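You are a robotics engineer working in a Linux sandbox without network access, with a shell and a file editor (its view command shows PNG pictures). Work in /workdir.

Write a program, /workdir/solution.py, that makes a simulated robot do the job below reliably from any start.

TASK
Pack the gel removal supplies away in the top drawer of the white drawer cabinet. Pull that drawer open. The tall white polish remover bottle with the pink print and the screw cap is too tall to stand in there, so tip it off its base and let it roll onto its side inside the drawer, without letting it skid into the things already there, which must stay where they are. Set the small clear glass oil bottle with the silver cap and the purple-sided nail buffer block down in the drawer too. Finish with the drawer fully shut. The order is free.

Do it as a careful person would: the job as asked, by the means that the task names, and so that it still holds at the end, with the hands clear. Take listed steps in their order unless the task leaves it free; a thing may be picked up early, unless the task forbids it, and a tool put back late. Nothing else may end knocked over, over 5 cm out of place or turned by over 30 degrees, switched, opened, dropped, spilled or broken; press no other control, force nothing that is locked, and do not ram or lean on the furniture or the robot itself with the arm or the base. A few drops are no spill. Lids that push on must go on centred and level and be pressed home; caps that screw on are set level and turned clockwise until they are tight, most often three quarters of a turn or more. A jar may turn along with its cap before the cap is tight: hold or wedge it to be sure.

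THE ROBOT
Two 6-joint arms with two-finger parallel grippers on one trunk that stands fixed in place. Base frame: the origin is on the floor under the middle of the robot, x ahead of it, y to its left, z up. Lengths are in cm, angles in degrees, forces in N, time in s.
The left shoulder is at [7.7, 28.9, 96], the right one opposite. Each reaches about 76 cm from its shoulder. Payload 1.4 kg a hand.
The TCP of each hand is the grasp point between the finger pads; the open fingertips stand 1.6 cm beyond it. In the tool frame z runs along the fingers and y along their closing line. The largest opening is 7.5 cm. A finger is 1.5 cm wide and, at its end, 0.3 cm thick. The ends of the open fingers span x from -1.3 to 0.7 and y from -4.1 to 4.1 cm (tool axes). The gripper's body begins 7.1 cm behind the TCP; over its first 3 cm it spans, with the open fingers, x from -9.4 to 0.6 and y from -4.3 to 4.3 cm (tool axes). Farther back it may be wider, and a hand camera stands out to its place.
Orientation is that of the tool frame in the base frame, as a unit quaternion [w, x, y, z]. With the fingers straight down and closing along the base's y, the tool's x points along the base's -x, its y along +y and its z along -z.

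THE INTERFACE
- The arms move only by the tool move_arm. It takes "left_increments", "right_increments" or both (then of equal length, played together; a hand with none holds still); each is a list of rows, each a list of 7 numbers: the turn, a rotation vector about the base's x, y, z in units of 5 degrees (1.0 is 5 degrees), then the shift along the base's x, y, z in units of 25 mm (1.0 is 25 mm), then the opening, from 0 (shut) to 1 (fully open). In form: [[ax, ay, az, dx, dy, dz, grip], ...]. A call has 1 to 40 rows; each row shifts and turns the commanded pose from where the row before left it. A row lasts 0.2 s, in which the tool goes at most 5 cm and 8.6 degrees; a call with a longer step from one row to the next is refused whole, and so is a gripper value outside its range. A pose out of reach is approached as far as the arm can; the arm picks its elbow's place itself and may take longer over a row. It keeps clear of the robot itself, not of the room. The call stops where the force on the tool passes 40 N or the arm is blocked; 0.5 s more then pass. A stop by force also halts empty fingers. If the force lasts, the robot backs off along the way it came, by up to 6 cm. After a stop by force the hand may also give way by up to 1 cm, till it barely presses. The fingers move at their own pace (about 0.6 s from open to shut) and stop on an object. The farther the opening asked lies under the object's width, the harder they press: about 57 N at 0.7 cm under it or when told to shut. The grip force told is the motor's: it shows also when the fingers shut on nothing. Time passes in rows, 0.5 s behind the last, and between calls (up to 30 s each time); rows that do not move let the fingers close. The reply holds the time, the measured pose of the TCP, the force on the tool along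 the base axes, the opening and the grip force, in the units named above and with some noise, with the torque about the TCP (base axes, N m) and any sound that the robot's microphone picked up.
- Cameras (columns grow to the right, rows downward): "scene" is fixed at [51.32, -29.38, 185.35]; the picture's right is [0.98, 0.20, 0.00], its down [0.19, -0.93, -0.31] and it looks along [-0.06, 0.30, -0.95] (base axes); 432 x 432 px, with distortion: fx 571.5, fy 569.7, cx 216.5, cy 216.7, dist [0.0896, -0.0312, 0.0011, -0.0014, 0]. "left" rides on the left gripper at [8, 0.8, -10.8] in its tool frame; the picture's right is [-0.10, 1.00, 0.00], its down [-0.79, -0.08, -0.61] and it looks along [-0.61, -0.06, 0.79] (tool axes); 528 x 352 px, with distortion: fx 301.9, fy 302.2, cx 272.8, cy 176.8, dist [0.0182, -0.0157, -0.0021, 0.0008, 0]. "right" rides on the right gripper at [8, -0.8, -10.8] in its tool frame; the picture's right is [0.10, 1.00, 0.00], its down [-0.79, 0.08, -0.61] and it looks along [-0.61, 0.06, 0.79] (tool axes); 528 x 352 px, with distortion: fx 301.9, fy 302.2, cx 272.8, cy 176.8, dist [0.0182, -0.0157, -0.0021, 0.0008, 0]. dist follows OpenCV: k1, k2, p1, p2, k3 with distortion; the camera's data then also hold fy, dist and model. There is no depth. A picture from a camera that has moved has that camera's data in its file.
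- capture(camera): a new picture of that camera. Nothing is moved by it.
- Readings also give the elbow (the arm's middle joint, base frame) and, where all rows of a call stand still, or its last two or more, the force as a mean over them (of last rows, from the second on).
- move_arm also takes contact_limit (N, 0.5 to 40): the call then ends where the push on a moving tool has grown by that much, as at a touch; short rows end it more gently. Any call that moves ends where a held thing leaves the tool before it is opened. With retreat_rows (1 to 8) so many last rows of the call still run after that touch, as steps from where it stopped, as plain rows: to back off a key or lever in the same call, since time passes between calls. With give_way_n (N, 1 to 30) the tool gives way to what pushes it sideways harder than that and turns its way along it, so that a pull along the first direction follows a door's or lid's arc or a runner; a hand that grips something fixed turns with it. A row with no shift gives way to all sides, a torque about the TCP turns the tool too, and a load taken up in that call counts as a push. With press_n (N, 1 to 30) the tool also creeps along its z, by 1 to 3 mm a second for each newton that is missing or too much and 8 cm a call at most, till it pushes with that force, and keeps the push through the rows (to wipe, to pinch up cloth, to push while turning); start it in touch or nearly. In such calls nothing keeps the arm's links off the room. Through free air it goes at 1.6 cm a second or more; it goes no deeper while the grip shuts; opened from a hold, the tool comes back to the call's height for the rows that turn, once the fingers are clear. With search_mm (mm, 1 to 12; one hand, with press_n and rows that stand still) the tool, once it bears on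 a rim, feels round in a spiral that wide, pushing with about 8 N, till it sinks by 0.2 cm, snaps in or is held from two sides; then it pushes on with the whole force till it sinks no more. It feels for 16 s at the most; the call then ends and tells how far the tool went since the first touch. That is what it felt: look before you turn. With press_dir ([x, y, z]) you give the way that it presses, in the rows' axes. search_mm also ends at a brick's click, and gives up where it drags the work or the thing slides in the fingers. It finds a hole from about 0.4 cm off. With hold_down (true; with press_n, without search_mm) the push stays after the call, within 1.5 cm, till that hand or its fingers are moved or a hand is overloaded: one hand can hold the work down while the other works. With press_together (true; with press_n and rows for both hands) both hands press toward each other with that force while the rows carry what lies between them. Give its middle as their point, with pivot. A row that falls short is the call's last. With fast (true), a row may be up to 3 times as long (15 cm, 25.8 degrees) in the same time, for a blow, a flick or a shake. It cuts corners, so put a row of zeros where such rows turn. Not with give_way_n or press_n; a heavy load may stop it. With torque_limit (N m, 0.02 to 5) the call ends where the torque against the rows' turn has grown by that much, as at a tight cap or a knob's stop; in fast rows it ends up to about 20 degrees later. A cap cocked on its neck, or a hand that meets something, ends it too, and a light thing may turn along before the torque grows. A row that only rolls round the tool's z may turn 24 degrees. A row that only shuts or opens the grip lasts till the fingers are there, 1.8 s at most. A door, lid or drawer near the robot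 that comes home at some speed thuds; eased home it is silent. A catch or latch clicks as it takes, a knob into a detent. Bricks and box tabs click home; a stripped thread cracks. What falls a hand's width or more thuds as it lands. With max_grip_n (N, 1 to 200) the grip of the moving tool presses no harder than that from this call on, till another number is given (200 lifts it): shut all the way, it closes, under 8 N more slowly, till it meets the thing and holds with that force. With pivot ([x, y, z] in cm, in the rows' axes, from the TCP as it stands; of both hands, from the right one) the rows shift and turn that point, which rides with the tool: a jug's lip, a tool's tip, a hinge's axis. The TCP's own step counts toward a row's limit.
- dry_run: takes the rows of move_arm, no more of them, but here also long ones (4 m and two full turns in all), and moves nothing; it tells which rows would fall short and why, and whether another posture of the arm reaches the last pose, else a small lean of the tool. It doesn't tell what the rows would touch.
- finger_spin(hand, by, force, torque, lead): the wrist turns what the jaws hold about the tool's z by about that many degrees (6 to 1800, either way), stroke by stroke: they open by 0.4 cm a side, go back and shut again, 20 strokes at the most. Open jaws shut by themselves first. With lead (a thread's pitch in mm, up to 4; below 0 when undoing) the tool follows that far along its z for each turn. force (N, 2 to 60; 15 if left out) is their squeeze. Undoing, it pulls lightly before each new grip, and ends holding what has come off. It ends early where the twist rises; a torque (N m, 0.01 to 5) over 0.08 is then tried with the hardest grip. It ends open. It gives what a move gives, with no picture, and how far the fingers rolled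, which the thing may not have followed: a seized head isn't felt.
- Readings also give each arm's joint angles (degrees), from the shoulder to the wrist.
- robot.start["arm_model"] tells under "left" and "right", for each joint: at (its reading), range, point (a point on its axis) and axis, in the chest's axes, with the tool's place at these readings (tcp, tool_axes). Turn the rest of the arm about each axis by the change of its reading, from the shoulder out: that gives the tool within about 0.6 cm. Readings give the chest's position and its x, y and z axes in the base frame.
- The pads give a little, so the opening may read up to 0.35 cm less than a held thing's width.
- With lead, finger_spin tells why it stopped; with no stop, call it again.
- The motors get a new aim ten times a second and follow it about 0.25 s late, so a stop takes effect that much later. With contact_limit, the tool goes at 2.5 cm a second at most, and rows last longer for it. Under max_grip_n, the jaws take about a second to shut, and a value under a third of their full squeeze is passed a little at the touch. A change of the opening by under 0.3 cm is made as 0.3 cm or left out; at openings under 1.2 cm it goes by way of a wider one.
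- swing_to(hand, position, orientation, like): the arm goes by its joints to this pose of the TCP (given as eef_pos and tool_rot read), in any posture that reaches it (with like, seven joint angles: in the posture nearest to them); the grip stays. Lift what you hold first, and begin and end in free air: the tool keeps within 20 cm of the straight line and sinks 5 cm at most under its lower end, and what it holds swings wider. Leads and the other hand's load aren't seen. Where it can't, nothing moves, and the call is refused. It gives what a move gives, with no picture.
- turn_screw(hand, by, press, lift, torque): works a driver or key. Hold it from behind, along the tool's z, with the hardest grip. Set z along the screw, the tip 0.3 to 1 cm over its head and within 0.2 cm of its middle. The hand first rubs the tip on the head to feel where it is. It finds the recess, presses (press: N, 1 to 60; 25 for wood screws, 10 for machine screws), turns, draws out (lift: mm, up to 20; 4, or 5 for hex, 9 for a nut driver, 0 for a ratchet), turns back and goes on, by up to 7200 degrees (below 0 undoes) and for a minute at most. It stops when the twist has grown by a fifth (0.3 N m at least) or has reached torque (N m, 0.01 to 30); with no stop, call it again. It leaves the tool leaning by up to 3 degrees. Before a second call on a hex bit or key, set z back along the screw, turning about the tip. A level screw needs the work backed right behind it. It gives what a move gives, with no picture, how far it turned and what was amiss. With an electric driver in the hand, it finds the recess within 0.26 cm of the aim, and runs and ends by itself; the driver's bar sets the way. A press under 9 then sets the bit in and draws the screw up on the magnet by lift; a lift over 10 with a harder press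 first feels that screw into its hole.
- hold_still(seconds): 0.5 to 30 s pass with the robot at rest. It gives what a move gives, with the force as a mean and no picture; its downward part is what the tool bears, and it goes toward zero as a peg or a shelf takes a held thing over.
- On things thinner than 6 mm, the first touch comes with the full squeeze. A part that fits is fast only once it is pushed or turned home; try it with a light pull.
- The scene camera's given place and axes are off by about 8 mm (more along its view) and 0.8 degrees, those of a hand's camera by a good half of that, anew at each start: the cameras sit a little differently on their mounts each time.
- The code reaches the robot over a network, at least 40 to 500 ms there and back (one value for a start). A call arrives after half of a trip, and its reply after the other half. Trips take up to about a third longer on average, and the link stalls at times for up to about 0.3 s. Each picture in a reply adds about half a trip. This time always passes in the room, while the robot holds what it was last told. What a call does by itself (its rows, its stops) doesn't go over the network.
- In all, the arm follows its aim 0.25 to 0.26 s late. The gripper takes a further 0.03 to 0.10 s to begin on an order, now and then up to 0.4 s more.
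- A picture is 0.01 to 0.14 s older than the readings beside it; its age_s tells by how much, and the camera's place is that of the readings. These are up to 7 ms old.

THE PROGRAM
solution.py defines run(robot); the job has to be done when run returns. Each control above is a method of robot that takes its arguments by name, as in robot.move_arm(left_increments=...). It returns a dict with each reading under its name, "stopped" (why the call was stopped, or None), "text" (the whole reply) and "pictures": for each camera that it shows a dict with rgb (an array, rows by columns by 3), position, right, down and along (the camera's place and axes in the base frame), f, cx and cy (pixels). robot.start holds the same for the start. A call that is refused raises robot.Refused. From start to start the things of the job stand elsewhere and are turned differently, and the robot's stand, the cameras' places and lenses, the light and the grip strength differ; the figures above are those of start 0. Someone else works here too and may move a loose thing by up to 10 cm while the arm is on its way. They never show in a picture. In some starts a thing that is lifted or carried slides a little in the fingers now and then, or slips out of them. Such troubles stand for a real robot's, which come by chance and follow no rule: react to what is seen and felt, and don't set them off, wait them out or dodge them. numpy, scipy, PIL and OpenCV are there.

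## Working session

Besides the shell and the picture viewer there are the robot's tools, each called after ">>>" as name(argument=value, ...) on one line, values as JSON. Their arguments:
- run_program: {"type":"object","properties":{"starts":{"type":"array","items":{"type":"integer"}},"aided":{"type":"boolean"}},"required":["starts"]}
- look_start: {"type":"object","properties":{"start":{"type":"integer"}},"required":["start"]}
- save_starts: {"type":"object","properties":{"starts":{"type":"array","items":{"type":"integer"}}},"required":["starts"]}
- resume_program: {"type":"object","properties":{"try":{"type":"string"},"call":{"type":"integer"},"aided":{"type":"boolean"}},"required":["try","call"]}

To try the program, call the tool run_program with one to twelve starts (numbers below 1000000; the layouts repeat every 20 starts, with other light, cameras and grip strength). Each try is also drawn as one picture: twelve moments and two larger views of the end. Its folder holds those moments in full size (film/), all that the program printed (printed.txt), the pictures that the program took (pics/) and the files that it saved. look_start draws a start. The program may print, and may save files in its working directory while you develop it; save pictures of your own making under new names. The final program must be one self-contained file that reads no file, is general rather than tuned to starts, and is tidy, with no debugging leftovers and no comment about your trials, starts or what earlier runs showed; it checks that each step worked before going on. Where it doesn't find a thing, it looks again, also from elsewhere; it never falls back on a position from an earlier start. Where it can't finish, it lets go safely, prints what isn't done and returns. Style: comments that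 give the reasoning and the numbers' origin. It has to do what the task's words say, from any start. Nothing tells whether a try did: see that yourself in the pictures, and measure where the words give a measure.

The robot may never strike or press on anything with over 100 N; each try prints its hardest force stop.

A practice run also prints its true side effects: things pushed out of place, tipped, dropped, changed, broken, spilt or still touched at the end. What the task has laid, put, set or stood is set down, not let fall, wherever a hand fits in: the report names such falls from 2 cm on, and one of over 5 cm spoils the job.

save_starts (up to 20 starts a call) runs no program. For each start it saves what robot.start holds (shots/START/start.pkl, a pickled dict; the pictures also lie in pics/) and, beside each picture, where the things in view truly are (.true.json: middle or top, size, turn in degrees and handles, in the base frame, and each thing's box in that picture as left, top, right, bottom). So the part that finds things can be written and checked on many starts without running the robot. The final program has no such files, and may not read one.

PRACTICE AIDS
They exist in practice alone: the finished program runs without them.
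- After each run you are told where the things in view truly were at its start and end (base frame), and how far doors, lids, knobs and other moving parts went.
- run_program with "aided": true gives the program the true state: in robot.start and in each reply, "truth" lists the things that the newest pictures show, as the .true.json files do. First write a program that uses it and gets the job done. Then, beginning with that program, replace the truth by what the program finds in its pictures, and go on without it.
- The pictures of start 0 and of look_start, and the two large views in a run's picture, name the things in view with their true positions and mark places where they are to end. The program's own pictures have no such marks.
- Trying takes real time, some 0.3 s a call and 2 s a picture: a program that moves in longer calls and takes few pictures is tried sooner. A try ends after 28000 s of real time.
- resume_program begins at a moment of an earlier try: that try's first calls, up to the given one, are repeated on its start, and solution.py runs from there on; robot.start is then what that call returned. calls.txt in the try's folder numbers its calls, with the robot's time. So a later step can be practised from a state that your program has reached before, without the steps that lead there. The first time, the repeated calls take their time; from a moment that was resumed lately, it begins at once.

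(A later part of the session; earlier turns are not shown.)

```bash
cd /workdir && python dev/chk.py 048; cut -c1-170 runs/048_start15/log.txt | sed 's/{.*//' | sed -n 1,140p
```

```text
48_start133 moved [0. 0. 0.] pol [31.4  9.2] t90 cut [23.4  2.1] t0 nai [26.  -5.8] t0 ang -20
48_start143 moved [0. 0. 0.] pol [28.4  6.9] t90 cut [26.9 -7. ] t0 nai [23.5 -1.3] t0 ang -7
48_start144 moved [0. 0. 0.] pol [30.8  6.1] t90 cut [21.6  1.2] t0 nai [27.4 -4.6] t0 ang -4
48_start145 moved [0. 0. 0.] pol [29.8  7. ] t90 cut [24.3 -0.7] t0 nai [35.5 -6. ] t0 ang -4
48_start146 moved [0. 0. 0.] pol [30.2  5.3] t90 cut [33.4 -4.5] t0 nai [26.6 -5.7] t0 ang -9
48_start147 moved [0. 0. 0.] pol [30.8 11. ] t90 cut [23.3  2.6] t0 nai [25.1 -5.9] t0 ang 0
48_start148 moved [0. 0. 0.] pol [29.8 11.2] t90 cut [27. -6.] t0 nai [22.4  1.4] t0 ang 11
48_start149 moved [0. 0. 0.] pol [30.   6.1] t90 cut [21.3 -0.6] t0 nai [29.  -6.1] t0 ang -9
048_start15 moved [0. 0. 0.] pol [38.9 -8.7] t90 cut [26.7  6.8] t0 nai [22.4  0.3] t0 ang 39
48_start150 moved [0. 0. 0.] pol [31.4  3. ] t90 cut [21.6  9.2] t0 nai [29.2 -6.5] t0 ang 5
48_start155 moved [0.  0.1 0. ] pol [29.9  6.6] t90 cut [33.9 -2.8] t0 nai [25.7 -5.1] t0 ang -10
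48_start195 moved [0.1 0.1 0.1] pol [29.8  5.3] t90 cut [31.6 -5.2] t0 nai [25.6 -6.3] t0 ang -14
0 mounts [array([ 0.5 , -0.08, -0.45]), array([-0.25,  0.06,  0.52])]
0 == finding the cabinet
0   room 0.46 (array([53.13, 29.99,  0.  ]), 45.30857534340691)
10 look 0 left at [-14.26   2.33  71.82] z [ 0.23  0.25 -0.94]
10   seen 0.48 [ 2.34 -4.13  0.53] [-0.39 -1.22 -5.33] pull -0.0 true handle [ 0.19 -1.6  60.7 ] 0.0
21 look 1 right at [-22.22   1.38  78.59] z [ 0.48  0.13 -0.87]
21   seen 0.43 [1.49 1.35 1.33] [ 2.44 -0.47 -4.01] pull -0.0 true handle [ 1.12  0.96 60.7 ] 0.0
21 == done finding the cabinet cpu 5 pull 0.0 
21 planned in 0.0
21 == looking
26 look 2 right at [-28.29  11.17  96.24] z [-0.16  0.61 -0.77]
26    pol 0.34 ok [15.34 38.29 78.03] h 4.8 yaw -11 sight 0.81 err [ 0.29  3.03 -0.37] tilt 90
38 look 3 left at [-27.16  51.44 101.22] z [ 0.01  0.36 -0.93]
38    pol 0.45 ok [13.26 38.35 78.1 ] h 4.8 yaw -6 sight 1.00 err [-1.23  1.6  -0.3 ] tilt 90
38    oil 0.46 ok [-15.38  58.31  80.5 ] h 7.2 yaw 41 sight 1.00 err [-2.15  2.57  0.9 ] tilt 0
38    nai 0.50 ok [-12.72  50.24  76.78] h 1.3 yaw 91 sight 1.00 err [-2.15  2.39  0.18] tilt 0
38 == done looking cpu 7 pull 0.0 
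38 planned in 0.0
38 == opening
50 look 4 left at [-4.59  0.01 67.23] z [ 0.4   0.4  -0.83]
50   seen 0.36 [ 0.27 -1.29  0.44] [ 0.36 -0.01 -0.33] pull -0.0 true handle [-0.01 -0.27 60.7 ] 0.0
57 fingers left (0, 30.0) -> 1.3 at [ 0.47 -0.11 61.35] slack [-0.12 -0.03 -0.2 ]
58 fingers left (0, 200.0) -> 1.16 at [ 0.43 -0.08 61.33] slack [-0.12 -0.03 -0.2 ]
67 crept True ['0.3/5/0.01', '0.2/7/0.01', '0.1/9/0.05', '-0.1/13/0.09', '-0.2/17/0.13', '-0.3/18/0.16', '-0.4/19/0.18', '-0.5/21/0.21', '-0.6/21/0.24', '-0.7/24/0.32', '
68 fingers left (0, 30.0) -> 1.16 at [-4.41 -0.27 61.26] slack [-0.12 -0.03 -0.2 ]
80 fingers left (3.6,) -> 3.59 at [-36.81  -0.36  61.13] slack [-0.12 -0.03 -0.2 ]
88 look 5 left at [-26.06   6.41  90.83] z [-0.01  0.   -1.  ]
88   seen 0.50 [ 0.01 -0.53 -0.35] [-0.45 -0.62 -1.9 ] pull 35.8 true handle [-34.71   0.95  60.7 ] 35.48
88   contents [(array([-18.65,  -6.25]), array([4.65, 3.43])), (array([-22.08,   3.73]), array([10.17,  4.43])), (array([-23.52,  -6.25]), array([4.4, 3.4]))]
88 == done opening cpu 6 pull 35.8 
88 plan polish remover bottle cost 6.8 ('left', array([ 0.09, -0.01, -1.  ]), np.float64(4.8), 'lean', 90, 'z', 78)
88 planned in 7.8
88 == polish remover bottle
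103 look 6 left at [14.03 38.91 87.76] z [ 0.09 -0.01 -1.  ]
103    pol 0.48 ok [15.21 38.51 78.43] h 4.8 yaw -5 sight 0.85 err [0.31 1.8  0.03] tilt 90
105 look 7 left at [15.99 37.89 82.87] z [ 0.1 -0.  -1. ]
105    pol 0.46 ok [15.02 38.44 78.77] h 4.8 yaw -5 sight 0.80 err [0.22 1.62 0.37] tilt 90
112 fingers left (0, 20.0) -> 4.36 at [15.65 37.65 78.81] slack [-0.02  0.03  0.12]
124 touched [ 0.08 -0.09  0.16] F [-2.2, -1.2, 6.3]
126 fingers left (6.76,) -> 6.71 at [-4.29 33.75 78.69] slack [-0.02  0.03  0.12]
129 == done polish remover bottle cpu 3 pull 35.8 
129 plan polish remover bottle cost 2.5 ('left', array([-0.25,  0.43, -0.87]), np.float64(4.8), 'lean', 0.0, 'z', 63)
129 planned in 1.6
129 == polish remover bottle
133 look 8 left at [-5.48 29.15 86.76] z [-0.25  0.43 -0.86]
133   PUT pol left meant [-4.01 34.68 78.55] desk err [ 0.53 -0.19  0.25] tilt 90
133    pol 0.45 ok [-5.05 34.7  77.63] h 4.8 yaw -54 sight 0.86 err [-0.24 -0.48 -0.67] tilt 90
136 look 9 left at [-5.68 31.57 81.57] z [-0.3   0.4  -0.87]
136    pol 0.43 ok [-4.97 35.01 77.78] h 4.8 yaw -54 sight 0.82 err [-0.4  -0.2  -0.52] tilt 90
143 fingers left (0, 20.0) -> 4.41 at [-5.1  33.91 78.21] slack [0.   0.04 0.08]
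151   SEND left stopped in row 16 (left hand): the held thing left the tool; the commanded pose is now the measured one ['heard: thud, thud', 'stopped in row 16 (left han
151 PRINT polish remover bottle: the left arm was stopped: stopped in row 16 (left hand): the held thing left the tool; the commanded pose is now the measured one
155 == FAILED polish remover bottle cpu 5 pull 35.8 
155 planned in 0.0
155 == looking
161 look 10 left at [-18.81   7.56 100.58] z [ 0.14 -0.08 -0.99]
161    pol 0.42 ok [ 2.7  -9.24 58.71] h 4.8 yaw 74 sight 1.00 err [ 0.95 -1.67 -0.19] tilt 90
161 == done looking cpu 2 pull 35.8 
161 plan polish remover bottle cost inf None
161 plan oil bottle cost 0.0 ('left', array([-0.,  0., -1.]), np.float64(3.5), 'lean', 0.0, 'z', 60)
161 plan nail buffer cost 0.3 ('left', array([ 0.,  0., -1.]), np.float64(3.6), 'lean', 0.0, 'z', 57)
161 plan nail buffer cost 0.3 ('left', array([ 0.  , -0.09, -1.  ]), np.float64(2.7), 'lean', 0.0, 'z', 57)
161 plan oil bottle cost 0.0 ('left', array([ 0.,  0., -1.]), np.float64(3.5), 'lean', 0.0, 'z', 60)
161 planned in 16.6
161 == nail buffer
183 look 11 left at [-12.23  50.86  86.69] z [ 0.01 -0.   -1.  ]
183    oil 0.26 no [-13.34  57.29  76.34] h 3.5 yaw -47 sight 0.58 err [ 0.27  2.01 -3.26] tilt 0
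183    nai 0.62 ok [-11.69  50.53  76.89] h 1.3 yaw 91 sight 1.00 err [-1.37  2.03  0.29] tilt 0
187 look 12 left at [-11.96  50.77  81.93] z [ 0.01  0.   -1.  ]
187    oil 0.27 no [-13.81  58.23  79.34] h 7.2 yaw 42 sight 0.42 err [-0.72  2.34 -0.26] tilt 0
187    nai 0.64 ok [-11.66  50.29  76.92] h 1.3 yaw 91 sight 1.00 err [-1.17  1.89  0.32] tilt 0
192 touched [0.01 0.07 0.39] F [1.0, -2.0, 10.8]
197 fingers left (0, 8.0) -> 3.09 at [-11.3  50.9  78.3] slack [-0.    0.06  0.09]
212 touched [ 0.12 -0.05 -0.09] F [-4.8, 0.6, 7.5]
215 fingers left (5.49,) -> 5.48 at [-13.07   1.15  58.73] slack [-0.    0.06  0.09]
220 look 13 left at [-20.01   0.93  90.37] z [-0.05 -0.16 -0.99]
220   PUT nai left meant [-13.23   1.39  57.11] in err [-0.66  0.21 -0.09] tilt 0
220   seen 0.37 [ 0.18 -0.57 -0.15] [ 0.09 -1.42 -2.37] pull 35.8 true handle [-34.71   0.95  60.7 ] 35.49
220    nai 0.49 ok [-13.28   0.51  56.83] h 1.3 yaw 136 sight 1.00 err [-0.02 -0.98 -0.37] tilt 0
220   contents [(array([-18.64,  -6.37]), array([4.15, 3.15])), (array([-22.4 ,   4.42]), array([10.2 ,  4.28])), (array([-23.58,  -6.26]), array([3.19, 4.21]))]
220 == done nail buffer cpu 8 pull 35.8 
220 plan polish remover bottle cost inf None
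220 plan oil bottle cost 0.0 ('left', array([ 0.,  0., -1.]), np.float64(3.5), 'lean', 0.0, 'z', 60)
220 planned in 4.0
220 == oil bottle
231 look 14 left at [-14.2   58.19  87.8 ] z [ 0.01  0.   -1.  ]
231    oil 0.45 ok [-15.06  59.12  80.35] h 7.2 yaw 41 sight 1.00 err [-2.23  2.08  0.75] tilt 0
234 look 15 left at [-15.07  59.12  83.33] z [ 0.  0. -1.]
234    oil 0.47 ok [-15.32  59.13  80.47] h 7.2 yaw 43 sight 1.00 err [-2.42  1.9   0.87] tilt 0
240 fingers left (0, 30.0) -> 3.49 at [-15.45  59.08  79.51] slack [-0.03 -0.05  0.11]
255 touched [ 0.24 -0.13  0.43] F [-5.5, 1.9, 8.4]
258 fingers left (5.890000000000001,) -> 5.87 at [-8.49  7.23 59.84] slack [-0.03 -0.05  0.11]
266 look 16 left at [-17.84   4.51  91.67] z [-0.1  -0.15 -0.98]
266   PUT oil left meant [-8.69  7.23 60.58] in err [-0.19 -0.36  0.48] tilt 0
266   seen 0.24 [ 0.03 -0.37  0.14] [ 0.13 -0.11 -1.3 ] pull 35.8 true handle [-34.71   0.95  60.7 ] 35.48
266    nai 0.48 ok [-13.19   0.35  56.77] h 1.3 yaw 133 sight 1.00 err [ 0.16 -1.03 -0.43] tilt 0
266    oil 0.46 ok [-9.08  6.7  60.52] h 7.2 yaw 14 sight 1.00 err [ 0.23 -1.04  0.42] tilt 0
266   contents [(array([-18.64,  -6.12]), array([4.15, 3.15])), (array([-22.13,   4.5 ]), array([10.01,  4.2 ])), (array([-23.52,  -5.87]), array([4.15, 2.9 ]))]
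266 == done oil bottle cpu 7 pull 35.8 
266 plan polish remover bottle cost inf None
266 planned in 0.3
266 == polish remover bottle
266 PRINT polish remover bottle: neither arm can bring it to the drawer
270 == FAILED polish remover bottle cpu 0 pull 35.8 
270 planned in 0.0
270 == looking
279 look 17 right at [-28.05  11.5   96.6 ] z [-0.17  0.62 -0.77]
289 look 18 left at [-21.5   49.91  95.97] z [ 0.05  0.17 -0.98]
298 look 19 right at [-30.84  -9.06  89.71] z [ 0.03  0.16 -0.99]
298   seen 0.53 [-0.67  1.16 -0.44] [-0.01  0.28  0.13] pull 35.8 true handle [-34.71   0.95  60.7 ] 35.48
298    nai 0.44 ok [-13.19   0.42  57.11] h 1.3 yaw 137 sight 1.00 err [ 0.11 -0.97 -0.09] tilt 0
298    oil 0.44 ok [-8.98  6.95 60.09] h 7.2 yaw 21 sight 1.00 err [ 0.13 -0.79 -0.01] tilt 0
298   contents [(array([-18.9 ,  -6.63]), array([3.65, 4.15])), (array([-21.75,   4.62]), array([10.25,  4.68])), (array([-23.67,  -6.59]), array([3.44, 4.21]))]
309 look 20 left at [-7.64 28.12 98.38] z [ 0.1   0.15 -0.98]
312 look 21 left at [-7.82 50.22 97.96] z [ 0.09  0.15 -0.99]
322 look 22 right at [-28.17  11.49  96.8 ] z [-0.16  0.62 -0.77]
332 look 23 left at [-21.81  59.69 102.31] z [-0.15  0.11 -0.98]
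339 look 24 left at [-27.89  12.01  87.15] z [-0.01 -0.02 -1.  ]
339   seen 0.50 [-0.1  -0.83 -0.34] [-0.37 -0.32 -2.21] pull 35.8 true handle [-34.71   0.95  60.7 ] 35.48
339    nai 0.47 ok [-13.17   0.05  57.  ] h 1.3 yaw 135 sight 1.00 err [ 0.38 -1.22 -0.2 ] tilt 0
339    oil 0.29 no [-8.69  8.45 58.68] h 3.5 yaw 109 sight 0.55 err [-0.74  0.47 -1.42] tilt 0
339    pol 0.27 no [ 3.67 -8.9  58.18] h 4.8 yaw 78 sight 0.80 err [ 1.39 -0.74 -0.72] tilt 90
339   contents [(array([-0.02, -9.5 ]), array([8.4, 6.9])), (array([-18.7 ,  -6.06]), array([4.93, 3.47])), (array([-22.07,   3.35]), array([10.37,  4.5 ])), (array([-23.
346 look 25 left at [-4.44 47.94 97.73] z [ 0.18 -0.02 -0.98]
346    nai 0.44 ok [-13.03   5.23  56.99] h 1.3 yaw 132 sight 1.00 err [-3.2   2.51 -0.21] tilt 0
346    oil 0.24 no [-8.77 11.21 60.19] h 7.2 yaw 19 sight 1.00 err [-2.75  2.36  0.09] tilt 0
351 look 26 left at [-5.54 66.53 99.36] z [ 0.09  0.16 -0.98]
351    nai 0.24 no [-20.13   2.32  57.21] h 1.3 yaw 45 sight 0.56 err [-6.12 -4.58  0.01] tilt 0
362 look 27 right at [-28.12  11.34  96.71] z [-0.17  0.62 -0.77]
373 look 28 left at [-27.24  51.37 101.21] z [ 0.    0.36 -0.93]
380 look 29 left at [-37.41   2.8   95.96] z [ 0.11  0.11 -0.99]
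380   seen 0.67 [-0.44 -1.52 -0.44] [-0.65  0.36 -1.51] pull 35.8 true handle [-34.71   0.95  60.7 ] 35.48
380    nai 0.45 ok [-13.2    0.22  57.15] h 1.3 yaw 135 sight 1.00 err [ 0.24 -1.12 -0.05] tilt 0
380    oil 0.46 ok [-9.12  6.8  60.26] h 7.2 yaw 21 sight 1.00 err [ 0.14 -0.99  0.16] tilt 0
380    pol 0.43 ok [ 3.15 -8.29 58.89] h 4.8 yaw 76 sight 0.96 err [ 0.59 -0.68 -0.01] tilt 90
380   contents [(array([-18.9,  -6.5]), array([4.4 , 3.65])), (array([-21.84,   3.97]), array([10.12,  4.78])), (array([-23.77,  -6.38]), array([4.15, 3.4 ]))]
380 == done looking cpu 28 pull 35.8 
380 plan polish remover bottle cost inf None
380 planned in 0.2
380 == polish remover bottle
```

View /workdir/runs/048_start15/film.png

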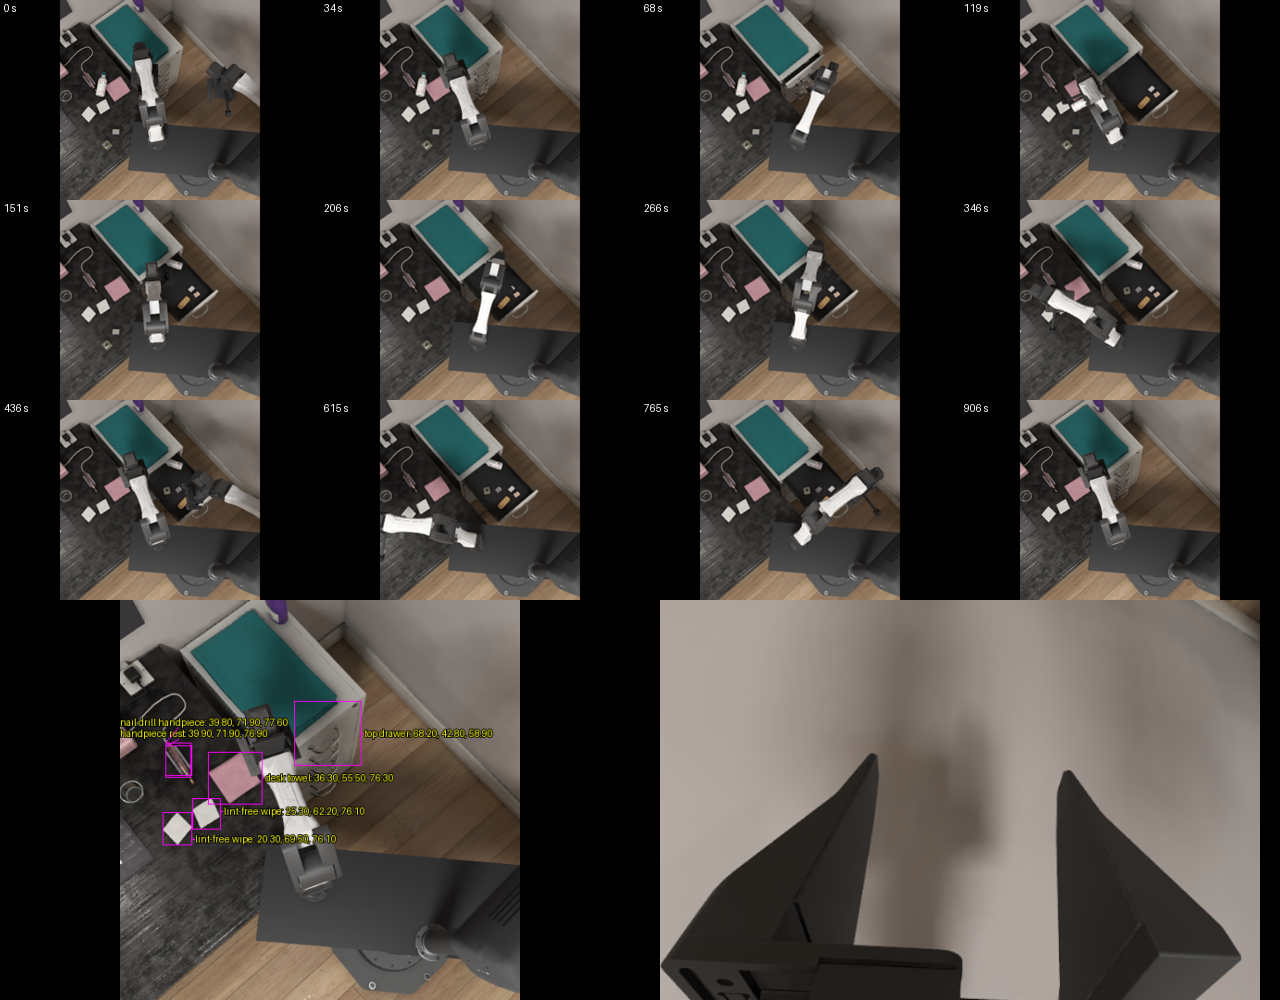

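```bash
cd /workdir && cut -c1-170 runs/048_start143/log.txt | sed 's/{.*//' | grep -v "contents\|seen" | sed -n 14,190p
```

```text
26 planned in 0.0
26 == opening
37 look 3 right at [-4.81 -0.05 67.15] z [ 0.57 -0.   -0.82]
44 fingers right (0, 30.0) -> 1.17 at [ 0.2   0.11 61.27] slack [ 0.14  0.06 -0.07]
45 fingers right (0, 200.0) -> 1.09 at [ 0.19  0.12 61.25] slack [ 0.14  0.06 -0.07]
55 crept True ['0.1/11/0.0', '0.0/12/0.06', '-0.1/19/0.11', '-0.1/16/0.14', '-0.3/25/0.2', '-0.3/30/0.22', '-0.4/27/0.23', '-0.4/29/0.28', '-0.6/24/0.44', '-1.0/23/0.82',
57 fingers right (0, 30.0) -> 1.09 at [-3.76  0.46 61.3 ] slack [ 0.14  0.06 -0.07]
69 fingers right (3.6,) -> 3.59 at [-31.74   0.56  60.75] slack [ 0.14  0.06 -0.07]
78 look 4 right at [-19.23  -0.22  85.85] z [-0.15  0.09 -0.99]
78 == done opening cpu 6 pull 31.8 
78 plan polish remover bottle cost 2.1 ('left', array([ 0.22, -0.13, -0.97]), np.float64(4.8), 'lean', 0.0, 'z', 63)
78 planned in 0.3
78 == polish remover bottle
89 look 5 left at [-10.24  55.3   92.57] z [ 0.22 -0.13 -0.97]
89    pol 0.61 ok [-9.14 51.16 82.67] h 13.6 yaw -2 sight 0.99 err [-0.    0.12 -0.08] tilt 0
89    oil 0.30 no [-15.92  51.34  79.39] h 7.2 yaw -3 sight 0.46 err [ 0.11  0.03 -0.21] tilt 0
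89    nai 0.54 ok [-15.59  30.36  75.8 ] h 1.3 yaw 134 sight 1.00 err [-0.02 -0.06 -0.8 ] tilt 0
89 PRINT polish remover bottle: it doesn't lie as thought
93 == FAILED polish remover bottle cpu 3 pull 31.8 
93 plan polish remover bottle cost 2.1 ('left', array([ 0.18, -0.18, -0.97]), np.float64(4.8), 'lean', 0.0, 'z', 63)
93 planned in 0.3
93 == polish remover bottle
95 look 6 left at [-10.71  52.85  92.56] z [ 0.19 -0.18 -0.97]
95    pol 0.62 ok [-8.97 50.89 82.74] h 13.6 yaw -2 sight 1.00 err [ 0.16 -0.14 -0.01] tilt 0
95    oil 0.33 ok [-15.79  51.17  79.55] h 7.2 yaw -4 sight 0.55 err [ 0.25 -0.14 -0.05] tilt 0
95    nai 0.52 ok [-15.55  30.09  75.88] h 1.3 yaw 135 sight 1.00 err [ 0.02 -0.32 -0.72] tilt 0
100 look 7 left at [-9.79 51.72 87.87] z [ 0.18 -0.19 -0.97]
100    pol 0.59 ok [-8.91 50.83 82.6 ] h 13.6 yaw 12 sight 1.00 err [ 0.23 -0.21 -0.15] tilt 0
100    oil 0.34 ok [-15.8   51.4   79.84] h 7.2 yaw 0 sight 0.65 err [0.24 0.08 0.24] tilt 0
100    nai 0.51 ok [-15.5   30.12  75.93] h 1.3 yaw 134 sight 1.00 err [ 0.07 -0.29 -0.67] tilt 0
108 fingers left (0, 20.0) -> 4.29 at [-8.94 50.82 83.67] slack [0.09 0.03 0.  ]
124 touched [ 0.28 -0.11  0.05] F [-3.3, 2.0, 4.6]
127 fingers left (6.6899999999999995,) -> 6.68 at [-10.49   7.3   64.37] slack [0.09 0.03 0.  ]
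129 == done polish remover bottle cpu 7 pull 31.8 
129 planned in 0.0
129 == polish remover bottle
134 look 8 left at [-17.88   7.37  73.1 ] z [ 0.38 -0.   -0.93]
134   PUT pol left meant [-10.48   7.39  63.4 ] in err [ 0.21 -0.34  0.05] tilt 0
134    pol 0.53 ok [-10.57   7.56  63.39] h 13.6 yaw 5 sight 1.00 err [ 0.12 -0.17  0.04] tilt 0
140 fingers left (1.7,) -> 1.69 at [-17.92   7.37  73.07] slack [ 0.06  0.05 -0.  ]
147   SEND left None ['heard: thud'] at [-6.38  7.44 68.9 ]
153 look 9 left at [-19.85   1.86  92.59] z [-0.   -0.17 -0.99]
153    pol 0.32 no [-3.16  7.1  59.25] h 4.8 yaw -6 sight 0.72 err [0.04 1.44 0.35] tilt 90
165 look 10 right at [-16.93  -7.4   91.8 ] z [ 0.04 -0.16 -0.99]
165    pol 0.25 no [-3.15  7.29 59.34] h 4.8 yaw -6 sight 0.70 err [0.04 1.64 0.44] tilt 90
175 look 11 left at [-19.31  16.71  89.78] z [ 0.08 -0.15 -0.98]
181 look 12 left at [-33.26   5.33  85.93] z [ 0.18 -0.   -0.98]
181    nai 0.42 ok [-14.96  32.47  76.5 ] h 1.3 yaw 134 sight 0.58 err [ 0.62  2.05 -0.1 ] tilt 0
181    pol 0.32 no [ 0.06  6.71 56.76] h 4.8 yaw -8 sight 1.00 err [ 3.25  1.04 -2.14] tilt 90
181 PRINT polish remover bottle: it doesn't show in the drawer
185 == FAILED polish remover bottle cpu 12 pull 31.8 
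185 planned in 0.0
185 == looking
188 look 13 left at [-27.76  26.21  97.96] z [ 0.13  0.13 -0.98]
188    oil 0.23 no [-14.3   50.83  77.8 ] h 3.5 yaw -32 sight 0.70 err [ 1.73 -0.49 -1.8 ] tilt 0
188    nai 0.51 ok [-15.56  30.75  76.4 ] h 1.3 yaw 133 sight 1.00 err [ 0.01  0.34 -0.2 ] tilt 0
193 look 14 left at [-27.68  44.03  97.86] z [ 0.12  0.12 -0.99]
193    oil 0.39 ok [-16.08  51.54  79.41] h 7.2 yaw -1 sight 1.00 err [-0.04  0.23 -0.19] tilt 0
193    nai 0.44 ok [-16.22  30.56  76.27] h 1.3 yaw 134 sight 0.58 err [-0.65  0.15 -0.33] tilt 0
202 look 15 right at [-19.62  -9.22  91.18] z [-0.01  0.01 -1.  ]
207 look 16 right at [-12.68  15.24  96.38] z [ 0.45  0.45 -0.77]
207    oil 0.36 ok [-15.89  55.53  79.95] h 7.2 yaw 2 sight 1.00 err [0.16 4.22 0.35] tilt 0
207    nai 0.36 ok [-15.4   32.79  76.83] h 1.3 yaw 136 sight 0.65 err [0.18 2.37 0.23] tilt 0
216 look 17 left at [-15.78  47.98 100.26] z [ 0.42  0.24 -0.87]
216    oil 0.20 no [-13.01  61.41  79.66] h 7.2 yaw -1 sight 0.67 err [ 3.06 10.08  0.06] tilt 0
222 look 18 left at [-25.71  47.93  98.07] z [ 0.13 -0.12 -0.98]
222    oil 0.50 ok [-16.05  51.44  79.78] h 7.2 yaw -1 sight 1.00 err [-0.01  0.12  0.18] tilt 0
222    nai 0.50 ok [-15.65  30.53  76.12] h 1.3 yaw 133 sight 1.00 err [-0.08  0.12 -0.48] tilt 0
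226 look 19 left at [-26.1   60.28 100.92] z [ 0.34  0.   -0.94]
226    oil 0.49 ok [-16.24  51.64  79.75] h 7.2 yaw -2 sight 1.00 err [-0.2   0.32  0.15] tilt 0
233 look 20 left at [-24.02  17.67  96.13] z [ 0.08 -0.15 -0.99]
238 look 21 left at [ -5.09  42.35 100.91] z [ 0.34  0.   -0.94]
238    nai 0.55 ok [-15.35  30.93  76.14] h 1.3 yaw 135 sight 1.00 err [ 0.22  0.51 -0.46] tilt 0
243 look 22 left at [-17.2   70.23  97.75] z [ 0.62 -0.16 -0.77]
243    oil 0.51 ok [-15.66  51.44  79.24] h 7.2 yaw -1 sight 1.00 err [ 0.38  0.13 -0.36] tilt 0
243    nai 0.42 ok [-15.28  31.49  76.12] h 1.3 yaw 133 sight 1.00 err [ 0.29  1.07 -0.48] tilt 0
243    pol 0.29 no [-6.81 22.13 78.79] h 4.8 yaw 47 sight 0.99 err [-3.57 16.49 19.89] tilt 90
250 look 23 left at [-38.6   38.92 100.75] z [ 0.49 -0.13 -0.86]
250    oil 0.41 ok [-16.52  51.13  79.42] h 7.2 yaw -3 sight 0.88 err [-0.49 -0.18 -0.18] tilt 0
250    nai 0.43 ok [-16.39  30.5   76.32] h 1.3 yaw 134 sight 1.00 err [-0.83  0.09 -0.28] tilt 0
250    pol 0.39 ok [-5.48  6.89 59.21] h 4.8 yaw -5 sight 0.70 err [-2.29  1.25  0.31] tilt 90
255 look 24 left at [-38.92  55.68 100.38] z [ 0.49 -0.01 -0.87]
255    oil 0.48 ok [-16.62  51.37  79.32] h 7.2 yaw -0 sight 1.00 err [-0.59  0.06 -0.28] tilt 0
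255    nai 0.44 ok [-16.37  31.03  76.07] h 1.3 yaw 136 sight 1.00 err [-0.8   0.62 -0.53] tilt 0
255    pol 0.23 no [25.62 68.38 83.04] h 13.6 yaw 3 sight 0.75 err [29.01 62.63 24.14] tilt 90
262 look 25 left at [-33.64   2.12  86.82] z [ 0.29 -0.16 -0.94]
270 look 26 left at [-17.64  38.85 100.9 ] z [ 0.49 -0.13 -0.86]
275 look 27 left at [-17.72  61.16 100.75] z [ 0.48 -0.13 -0.87]
275    pol 0.28 no [25.28 25.24 79.76] h 4.8 yaw -179 sight 1.00 err [28.53 19.49 20.86] tilt 90
281 look 28 left at [-38.43  39.02 101.02] z [ 0.5  -0.12 -0.86]
281    oil 0.43 ok [-16.43  51.14  79.36] h 7.2 yaw -4 sight 0.96 err [-0.39 -0.17 -0.24] tilt 0
281    nai 0.44 ok [-16.32  30.46  76.3 ] h 1.3 yaw 135 sight 1.00 err [-0.75  0.05 -0.3 ] tilt 0
286 look 29 left at [-34.07  50.78 104.53] z [ 0.27  0.16 -0.95]
286    oil 0.49 ok [-16.59  51.4   79.65] h 7.2 yaw -0 sight 1.00 err [-0.55  0.09  0.05] tilt 0
286    nai 0.48 ok [-16.22  30.69  75.92] h 1.3 yaw 134 sight 1.00 err [-0.65  0.28 -0.68] tilt 0
286    pol 0.39 ok [-4.99  6.96 58.41] h 4.8 yaw -7 sight 0.99 err [-1.8   1.31 -0.49] tilt 90
286 == done looking cpu 45 pull 31.8 
286 plan oil bottle cost 2.6 ('left', array([ 0.57, -0.  , -0.82]), np.float64(3.5), 'lean', 0.0, 'z', 60)
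286 plan nail buffer cost 4.1 ('left', array([ 0.4 , -0.41, -0.82]), np.float64(2.7), 'lean', 0.0, 'z', 57)
286 plan nail buffer cost 7.7 ('left', array([ 0., -0., -1.]), np.float64(2.7), 'lean', 0, 'z', 77)
286 plan oil bottle cost 5.7 ('left', array([ 0., -0., -1.]), np.float64(3.5), 'lean', 0, 'z', 80)
286 planned in 24.1
286 == nail buffer
316 look 30 left at [-20.42  34.84  85.15] z [ 0.41 -0.41 -0.82]
316    nai 0.60 ok [-15.04  30.17  76.01] h 1.3 yaw 134 sight 1.00 err [ 0.52 -0.25 -0.59] tilt 0
318 look 31 left at [-17.29  32.38  80.32] z [ 0.4  -0.41 -0.82]
318    nai 0.55 ok [-15.03  30.1   76.05] h 1.3 yaw 134 sight 1.00 err [ 0.53 -0.31 -0.55] tilt 0
325 touched [-0.2   0.13  0.05] F [-7.7, 2.2, 11.2]
331 fingers left (0, 8.0) -> 2.21 at [-15.66  30.8   77.18] slack [ 0.01 -0.11  0.05]
344 touched [ 0.35 -0.11  0.26] F [-3.5, 3.1, 4.5]
347 fingers left (4.609999999999999,) -> 4.6 at [-7.78 -2.36 58.65] slack [ 0.01 -0.11  0.05]
360 look 32 right at [-18.66  -3.33  90.57] z [-0.09  0.15 -0.98]
360   PUT nai left meant [-7.4  -3.12 57.47] in err [ 0.26 -0.66  0.27] tilt 0
360    nai 0.44 ok [-7.61 -1.4  56.98] h 1.3 yaw 119 sight 1.00 err [ 0.06  1.06 -0.22] tilt 0
360 == done nail buffer cpu 7 pull 31.8 
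360 plan oil bottle cost 5.5 ('left', array([ 0., -0., -1.]), np.float64(3.5), 'lean', 0, 'z', 80)
360 planned in 5.3
360 == oil bottle
373 look 33 left at [-15.38  50.75  87.66] z [-0.   -0.01 -1.  ]
373    oil 0.47 ok [-16.12  51.24  79.91] h 7.2 yaw -2 sight 1.00 err [-0.08 -0.08  0.31] tilt 0
375 look 34 left at [-16.02  51.21  83.05] z [ 0.    0.01 -1.  ]
375    oil 0.49 ok [-16.19  51.47  79.82] h 7.2 yaw -1 sight 1.00 err [-0.15  0.16  0.22] tilt 0
382 fingers left (0, 30.0) -> 3.46 at [-16.42  51.5   78.61] slack [-0.15 -0.05 -0.13]
388   SEND left stopped in row 10 (left hand): the held thing left the tool; the commanded pose is now the measured one ['stopped in row 10 (left hand): the held thing le
388 PRINT oil bottle: the left arm was stopped: stopped in row 10 (left hand): the held thing left the tool; the commanded pose is now the measured one
393 == FAILED oil bottle cpu 4 pull 31.8 
393 planned in 0.0
393 == looking
397   SEND left None ['heard: thud'] at [-30.61  38.73  98.65]
397 look 35 left at [-30.61  38.73  98.65] z [ 0.18 -0.04 -0.98]
397    oil 0.37 ok [-21.8   40.26  77.29] h 3.5 yaw -132 sight 1.00 err [-0.9  -0.63 -0.41] tilt 90
397 == done looking cpu 2 pull 31.8 
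397 plan oil bottle cost 9.8 ('left', array([ 0.52,  0.57, -0.64]), np.float64(3.5), 'lean', 0, 'z', 80)
397 planned in 7.8
397 == oil bottle
409 look 36 left at [-26.08  35.9   83.79] z [ 0.51  0.56 -0.65]
409    oil 0.30 no [-20.65  41.06  78.91] h 7.2 yaw 44 sight 1.00 err [0.26 0.17 1.21] tilt 90
409 PRINT oil bottle: it doesn't show as it was
412 == FAILED oil bottle cpu 1 pull 31.8 
412 planned in 0.0
412 == looking
415 look 37 left at [-33.62  30.49  97.96] z [ 0.13  0.12 -0.98]
415    oil 0.25 no [-21.58  40.33  77.65] h 3.5 yaw -132 sight 1.00 err [-0.68 -0.57 -0.05] tilt 90
420 look 38 left at [-27.59  26.24  97.61] z [ 0.12  0.13 -0.99]
420    oil 0.28 no [-21.35  40.42  77.52] h 3.5 yaw -133 sight 1.00 err [-0.45 -0.47 -0.18] tilt 90
424 look 39 left at [-27.95  44.04  98.07] z [ 0.13  0.12 -0.98]
424    oil 0.34 ok [-21.7   40.39  76.95] h 3.5 yaw -134 sight 0.90 err [-0.8  -0.5  -0.75] tilt 90
432 look 40 right at [-19.41  -9.26  91.15] z [-0.01 -0.01 -1.  ]
432    nai 0.43 ok [-7.87 -1.06 57.07] h 1.3 yaw 121 sight 1.00 err [-0.2   1.4  -0.13] tilt 0
438 look 41 right at [-12.42  15.5   96.63] z [ 0.46  0.46 -0.76]
438    oil 0.29 no [-20.44  44.92  79.22] h 7.2 yaw 53 sight 0.87 err [0.48 4.02 1.52] tilt 90
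447 look 42 left at [-15.81  48.02 100.37] z [ 0.43  0.24 -0.87]
452 look 43 left at [-32.39  50.44  98.47] z [ 0.18 -0.04 -0.98]
452    oil 0.37 ok [-21.8   40.29  77.59] h 3.5 yaw -134 sight 1.00 err [-0.9  -0.6  -0.11] tilt 90
452 == done looking cpu 17 pull 31.8 
452 plan oil bottle cost 9.7 ('left', array([ 0.57,  0.59, -0.57]), np.float64(3.5), 'lean', 0, 'z', 80)
452 planned in 7.9
452 == oil bottle
467 look 44 left at [-26.26  35.84  83.22] z [ 0.57  0.59 -0.58]
467    oil 0.36 ok [-21.04  40.4   79.88] h 7.2 yaw 37 sight 1.00 err [-0.14 -0.49  2.18] tilt 90
467 PRINT oil bottle: it doesn't show as it was
470 == FAILED oil bottle cpu 1 pull 31.8 
470 planned in 0.0
470 == looking
475 look 45 left at [-32.79  50.59  97.94] z [ 0.16 -0.05 -0.99]
475    oil 0.37 ok [-21.74  40.39  77.59] h 3.5 yaw -129 sight 1.00 err [-0.84 -0.5  -0.11] tilt 90
475 == done looking cpu 2 pull 31.8 
475 plan oil bottle cost 10.9 ('left', array([ 0.44,  0.55, -0.71]), np.float64(3.5), 'lean', 0, 'z', 80)
475 planned in 8.1
475 == oil bottle
490 look 46 left at [-25.09  36.08  84.92] z [ 0.44  0.56 -0.71]
490    oil 0.32 ok [-20.6   41.23  79.52] h 7.2 yaw 48 sight 1.00 err [0.3  0.33 1.82] tilt 90
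490 PRINT oil bottle: it doesn't show as it was
493 == FAILED oil bottle cpu 1 pull 31.8 
493 planned in 0.0
493 == looking
497 look 47 left at [-35.85  38.01  99.46] z [ 0.34  0.09 -0.94]
```

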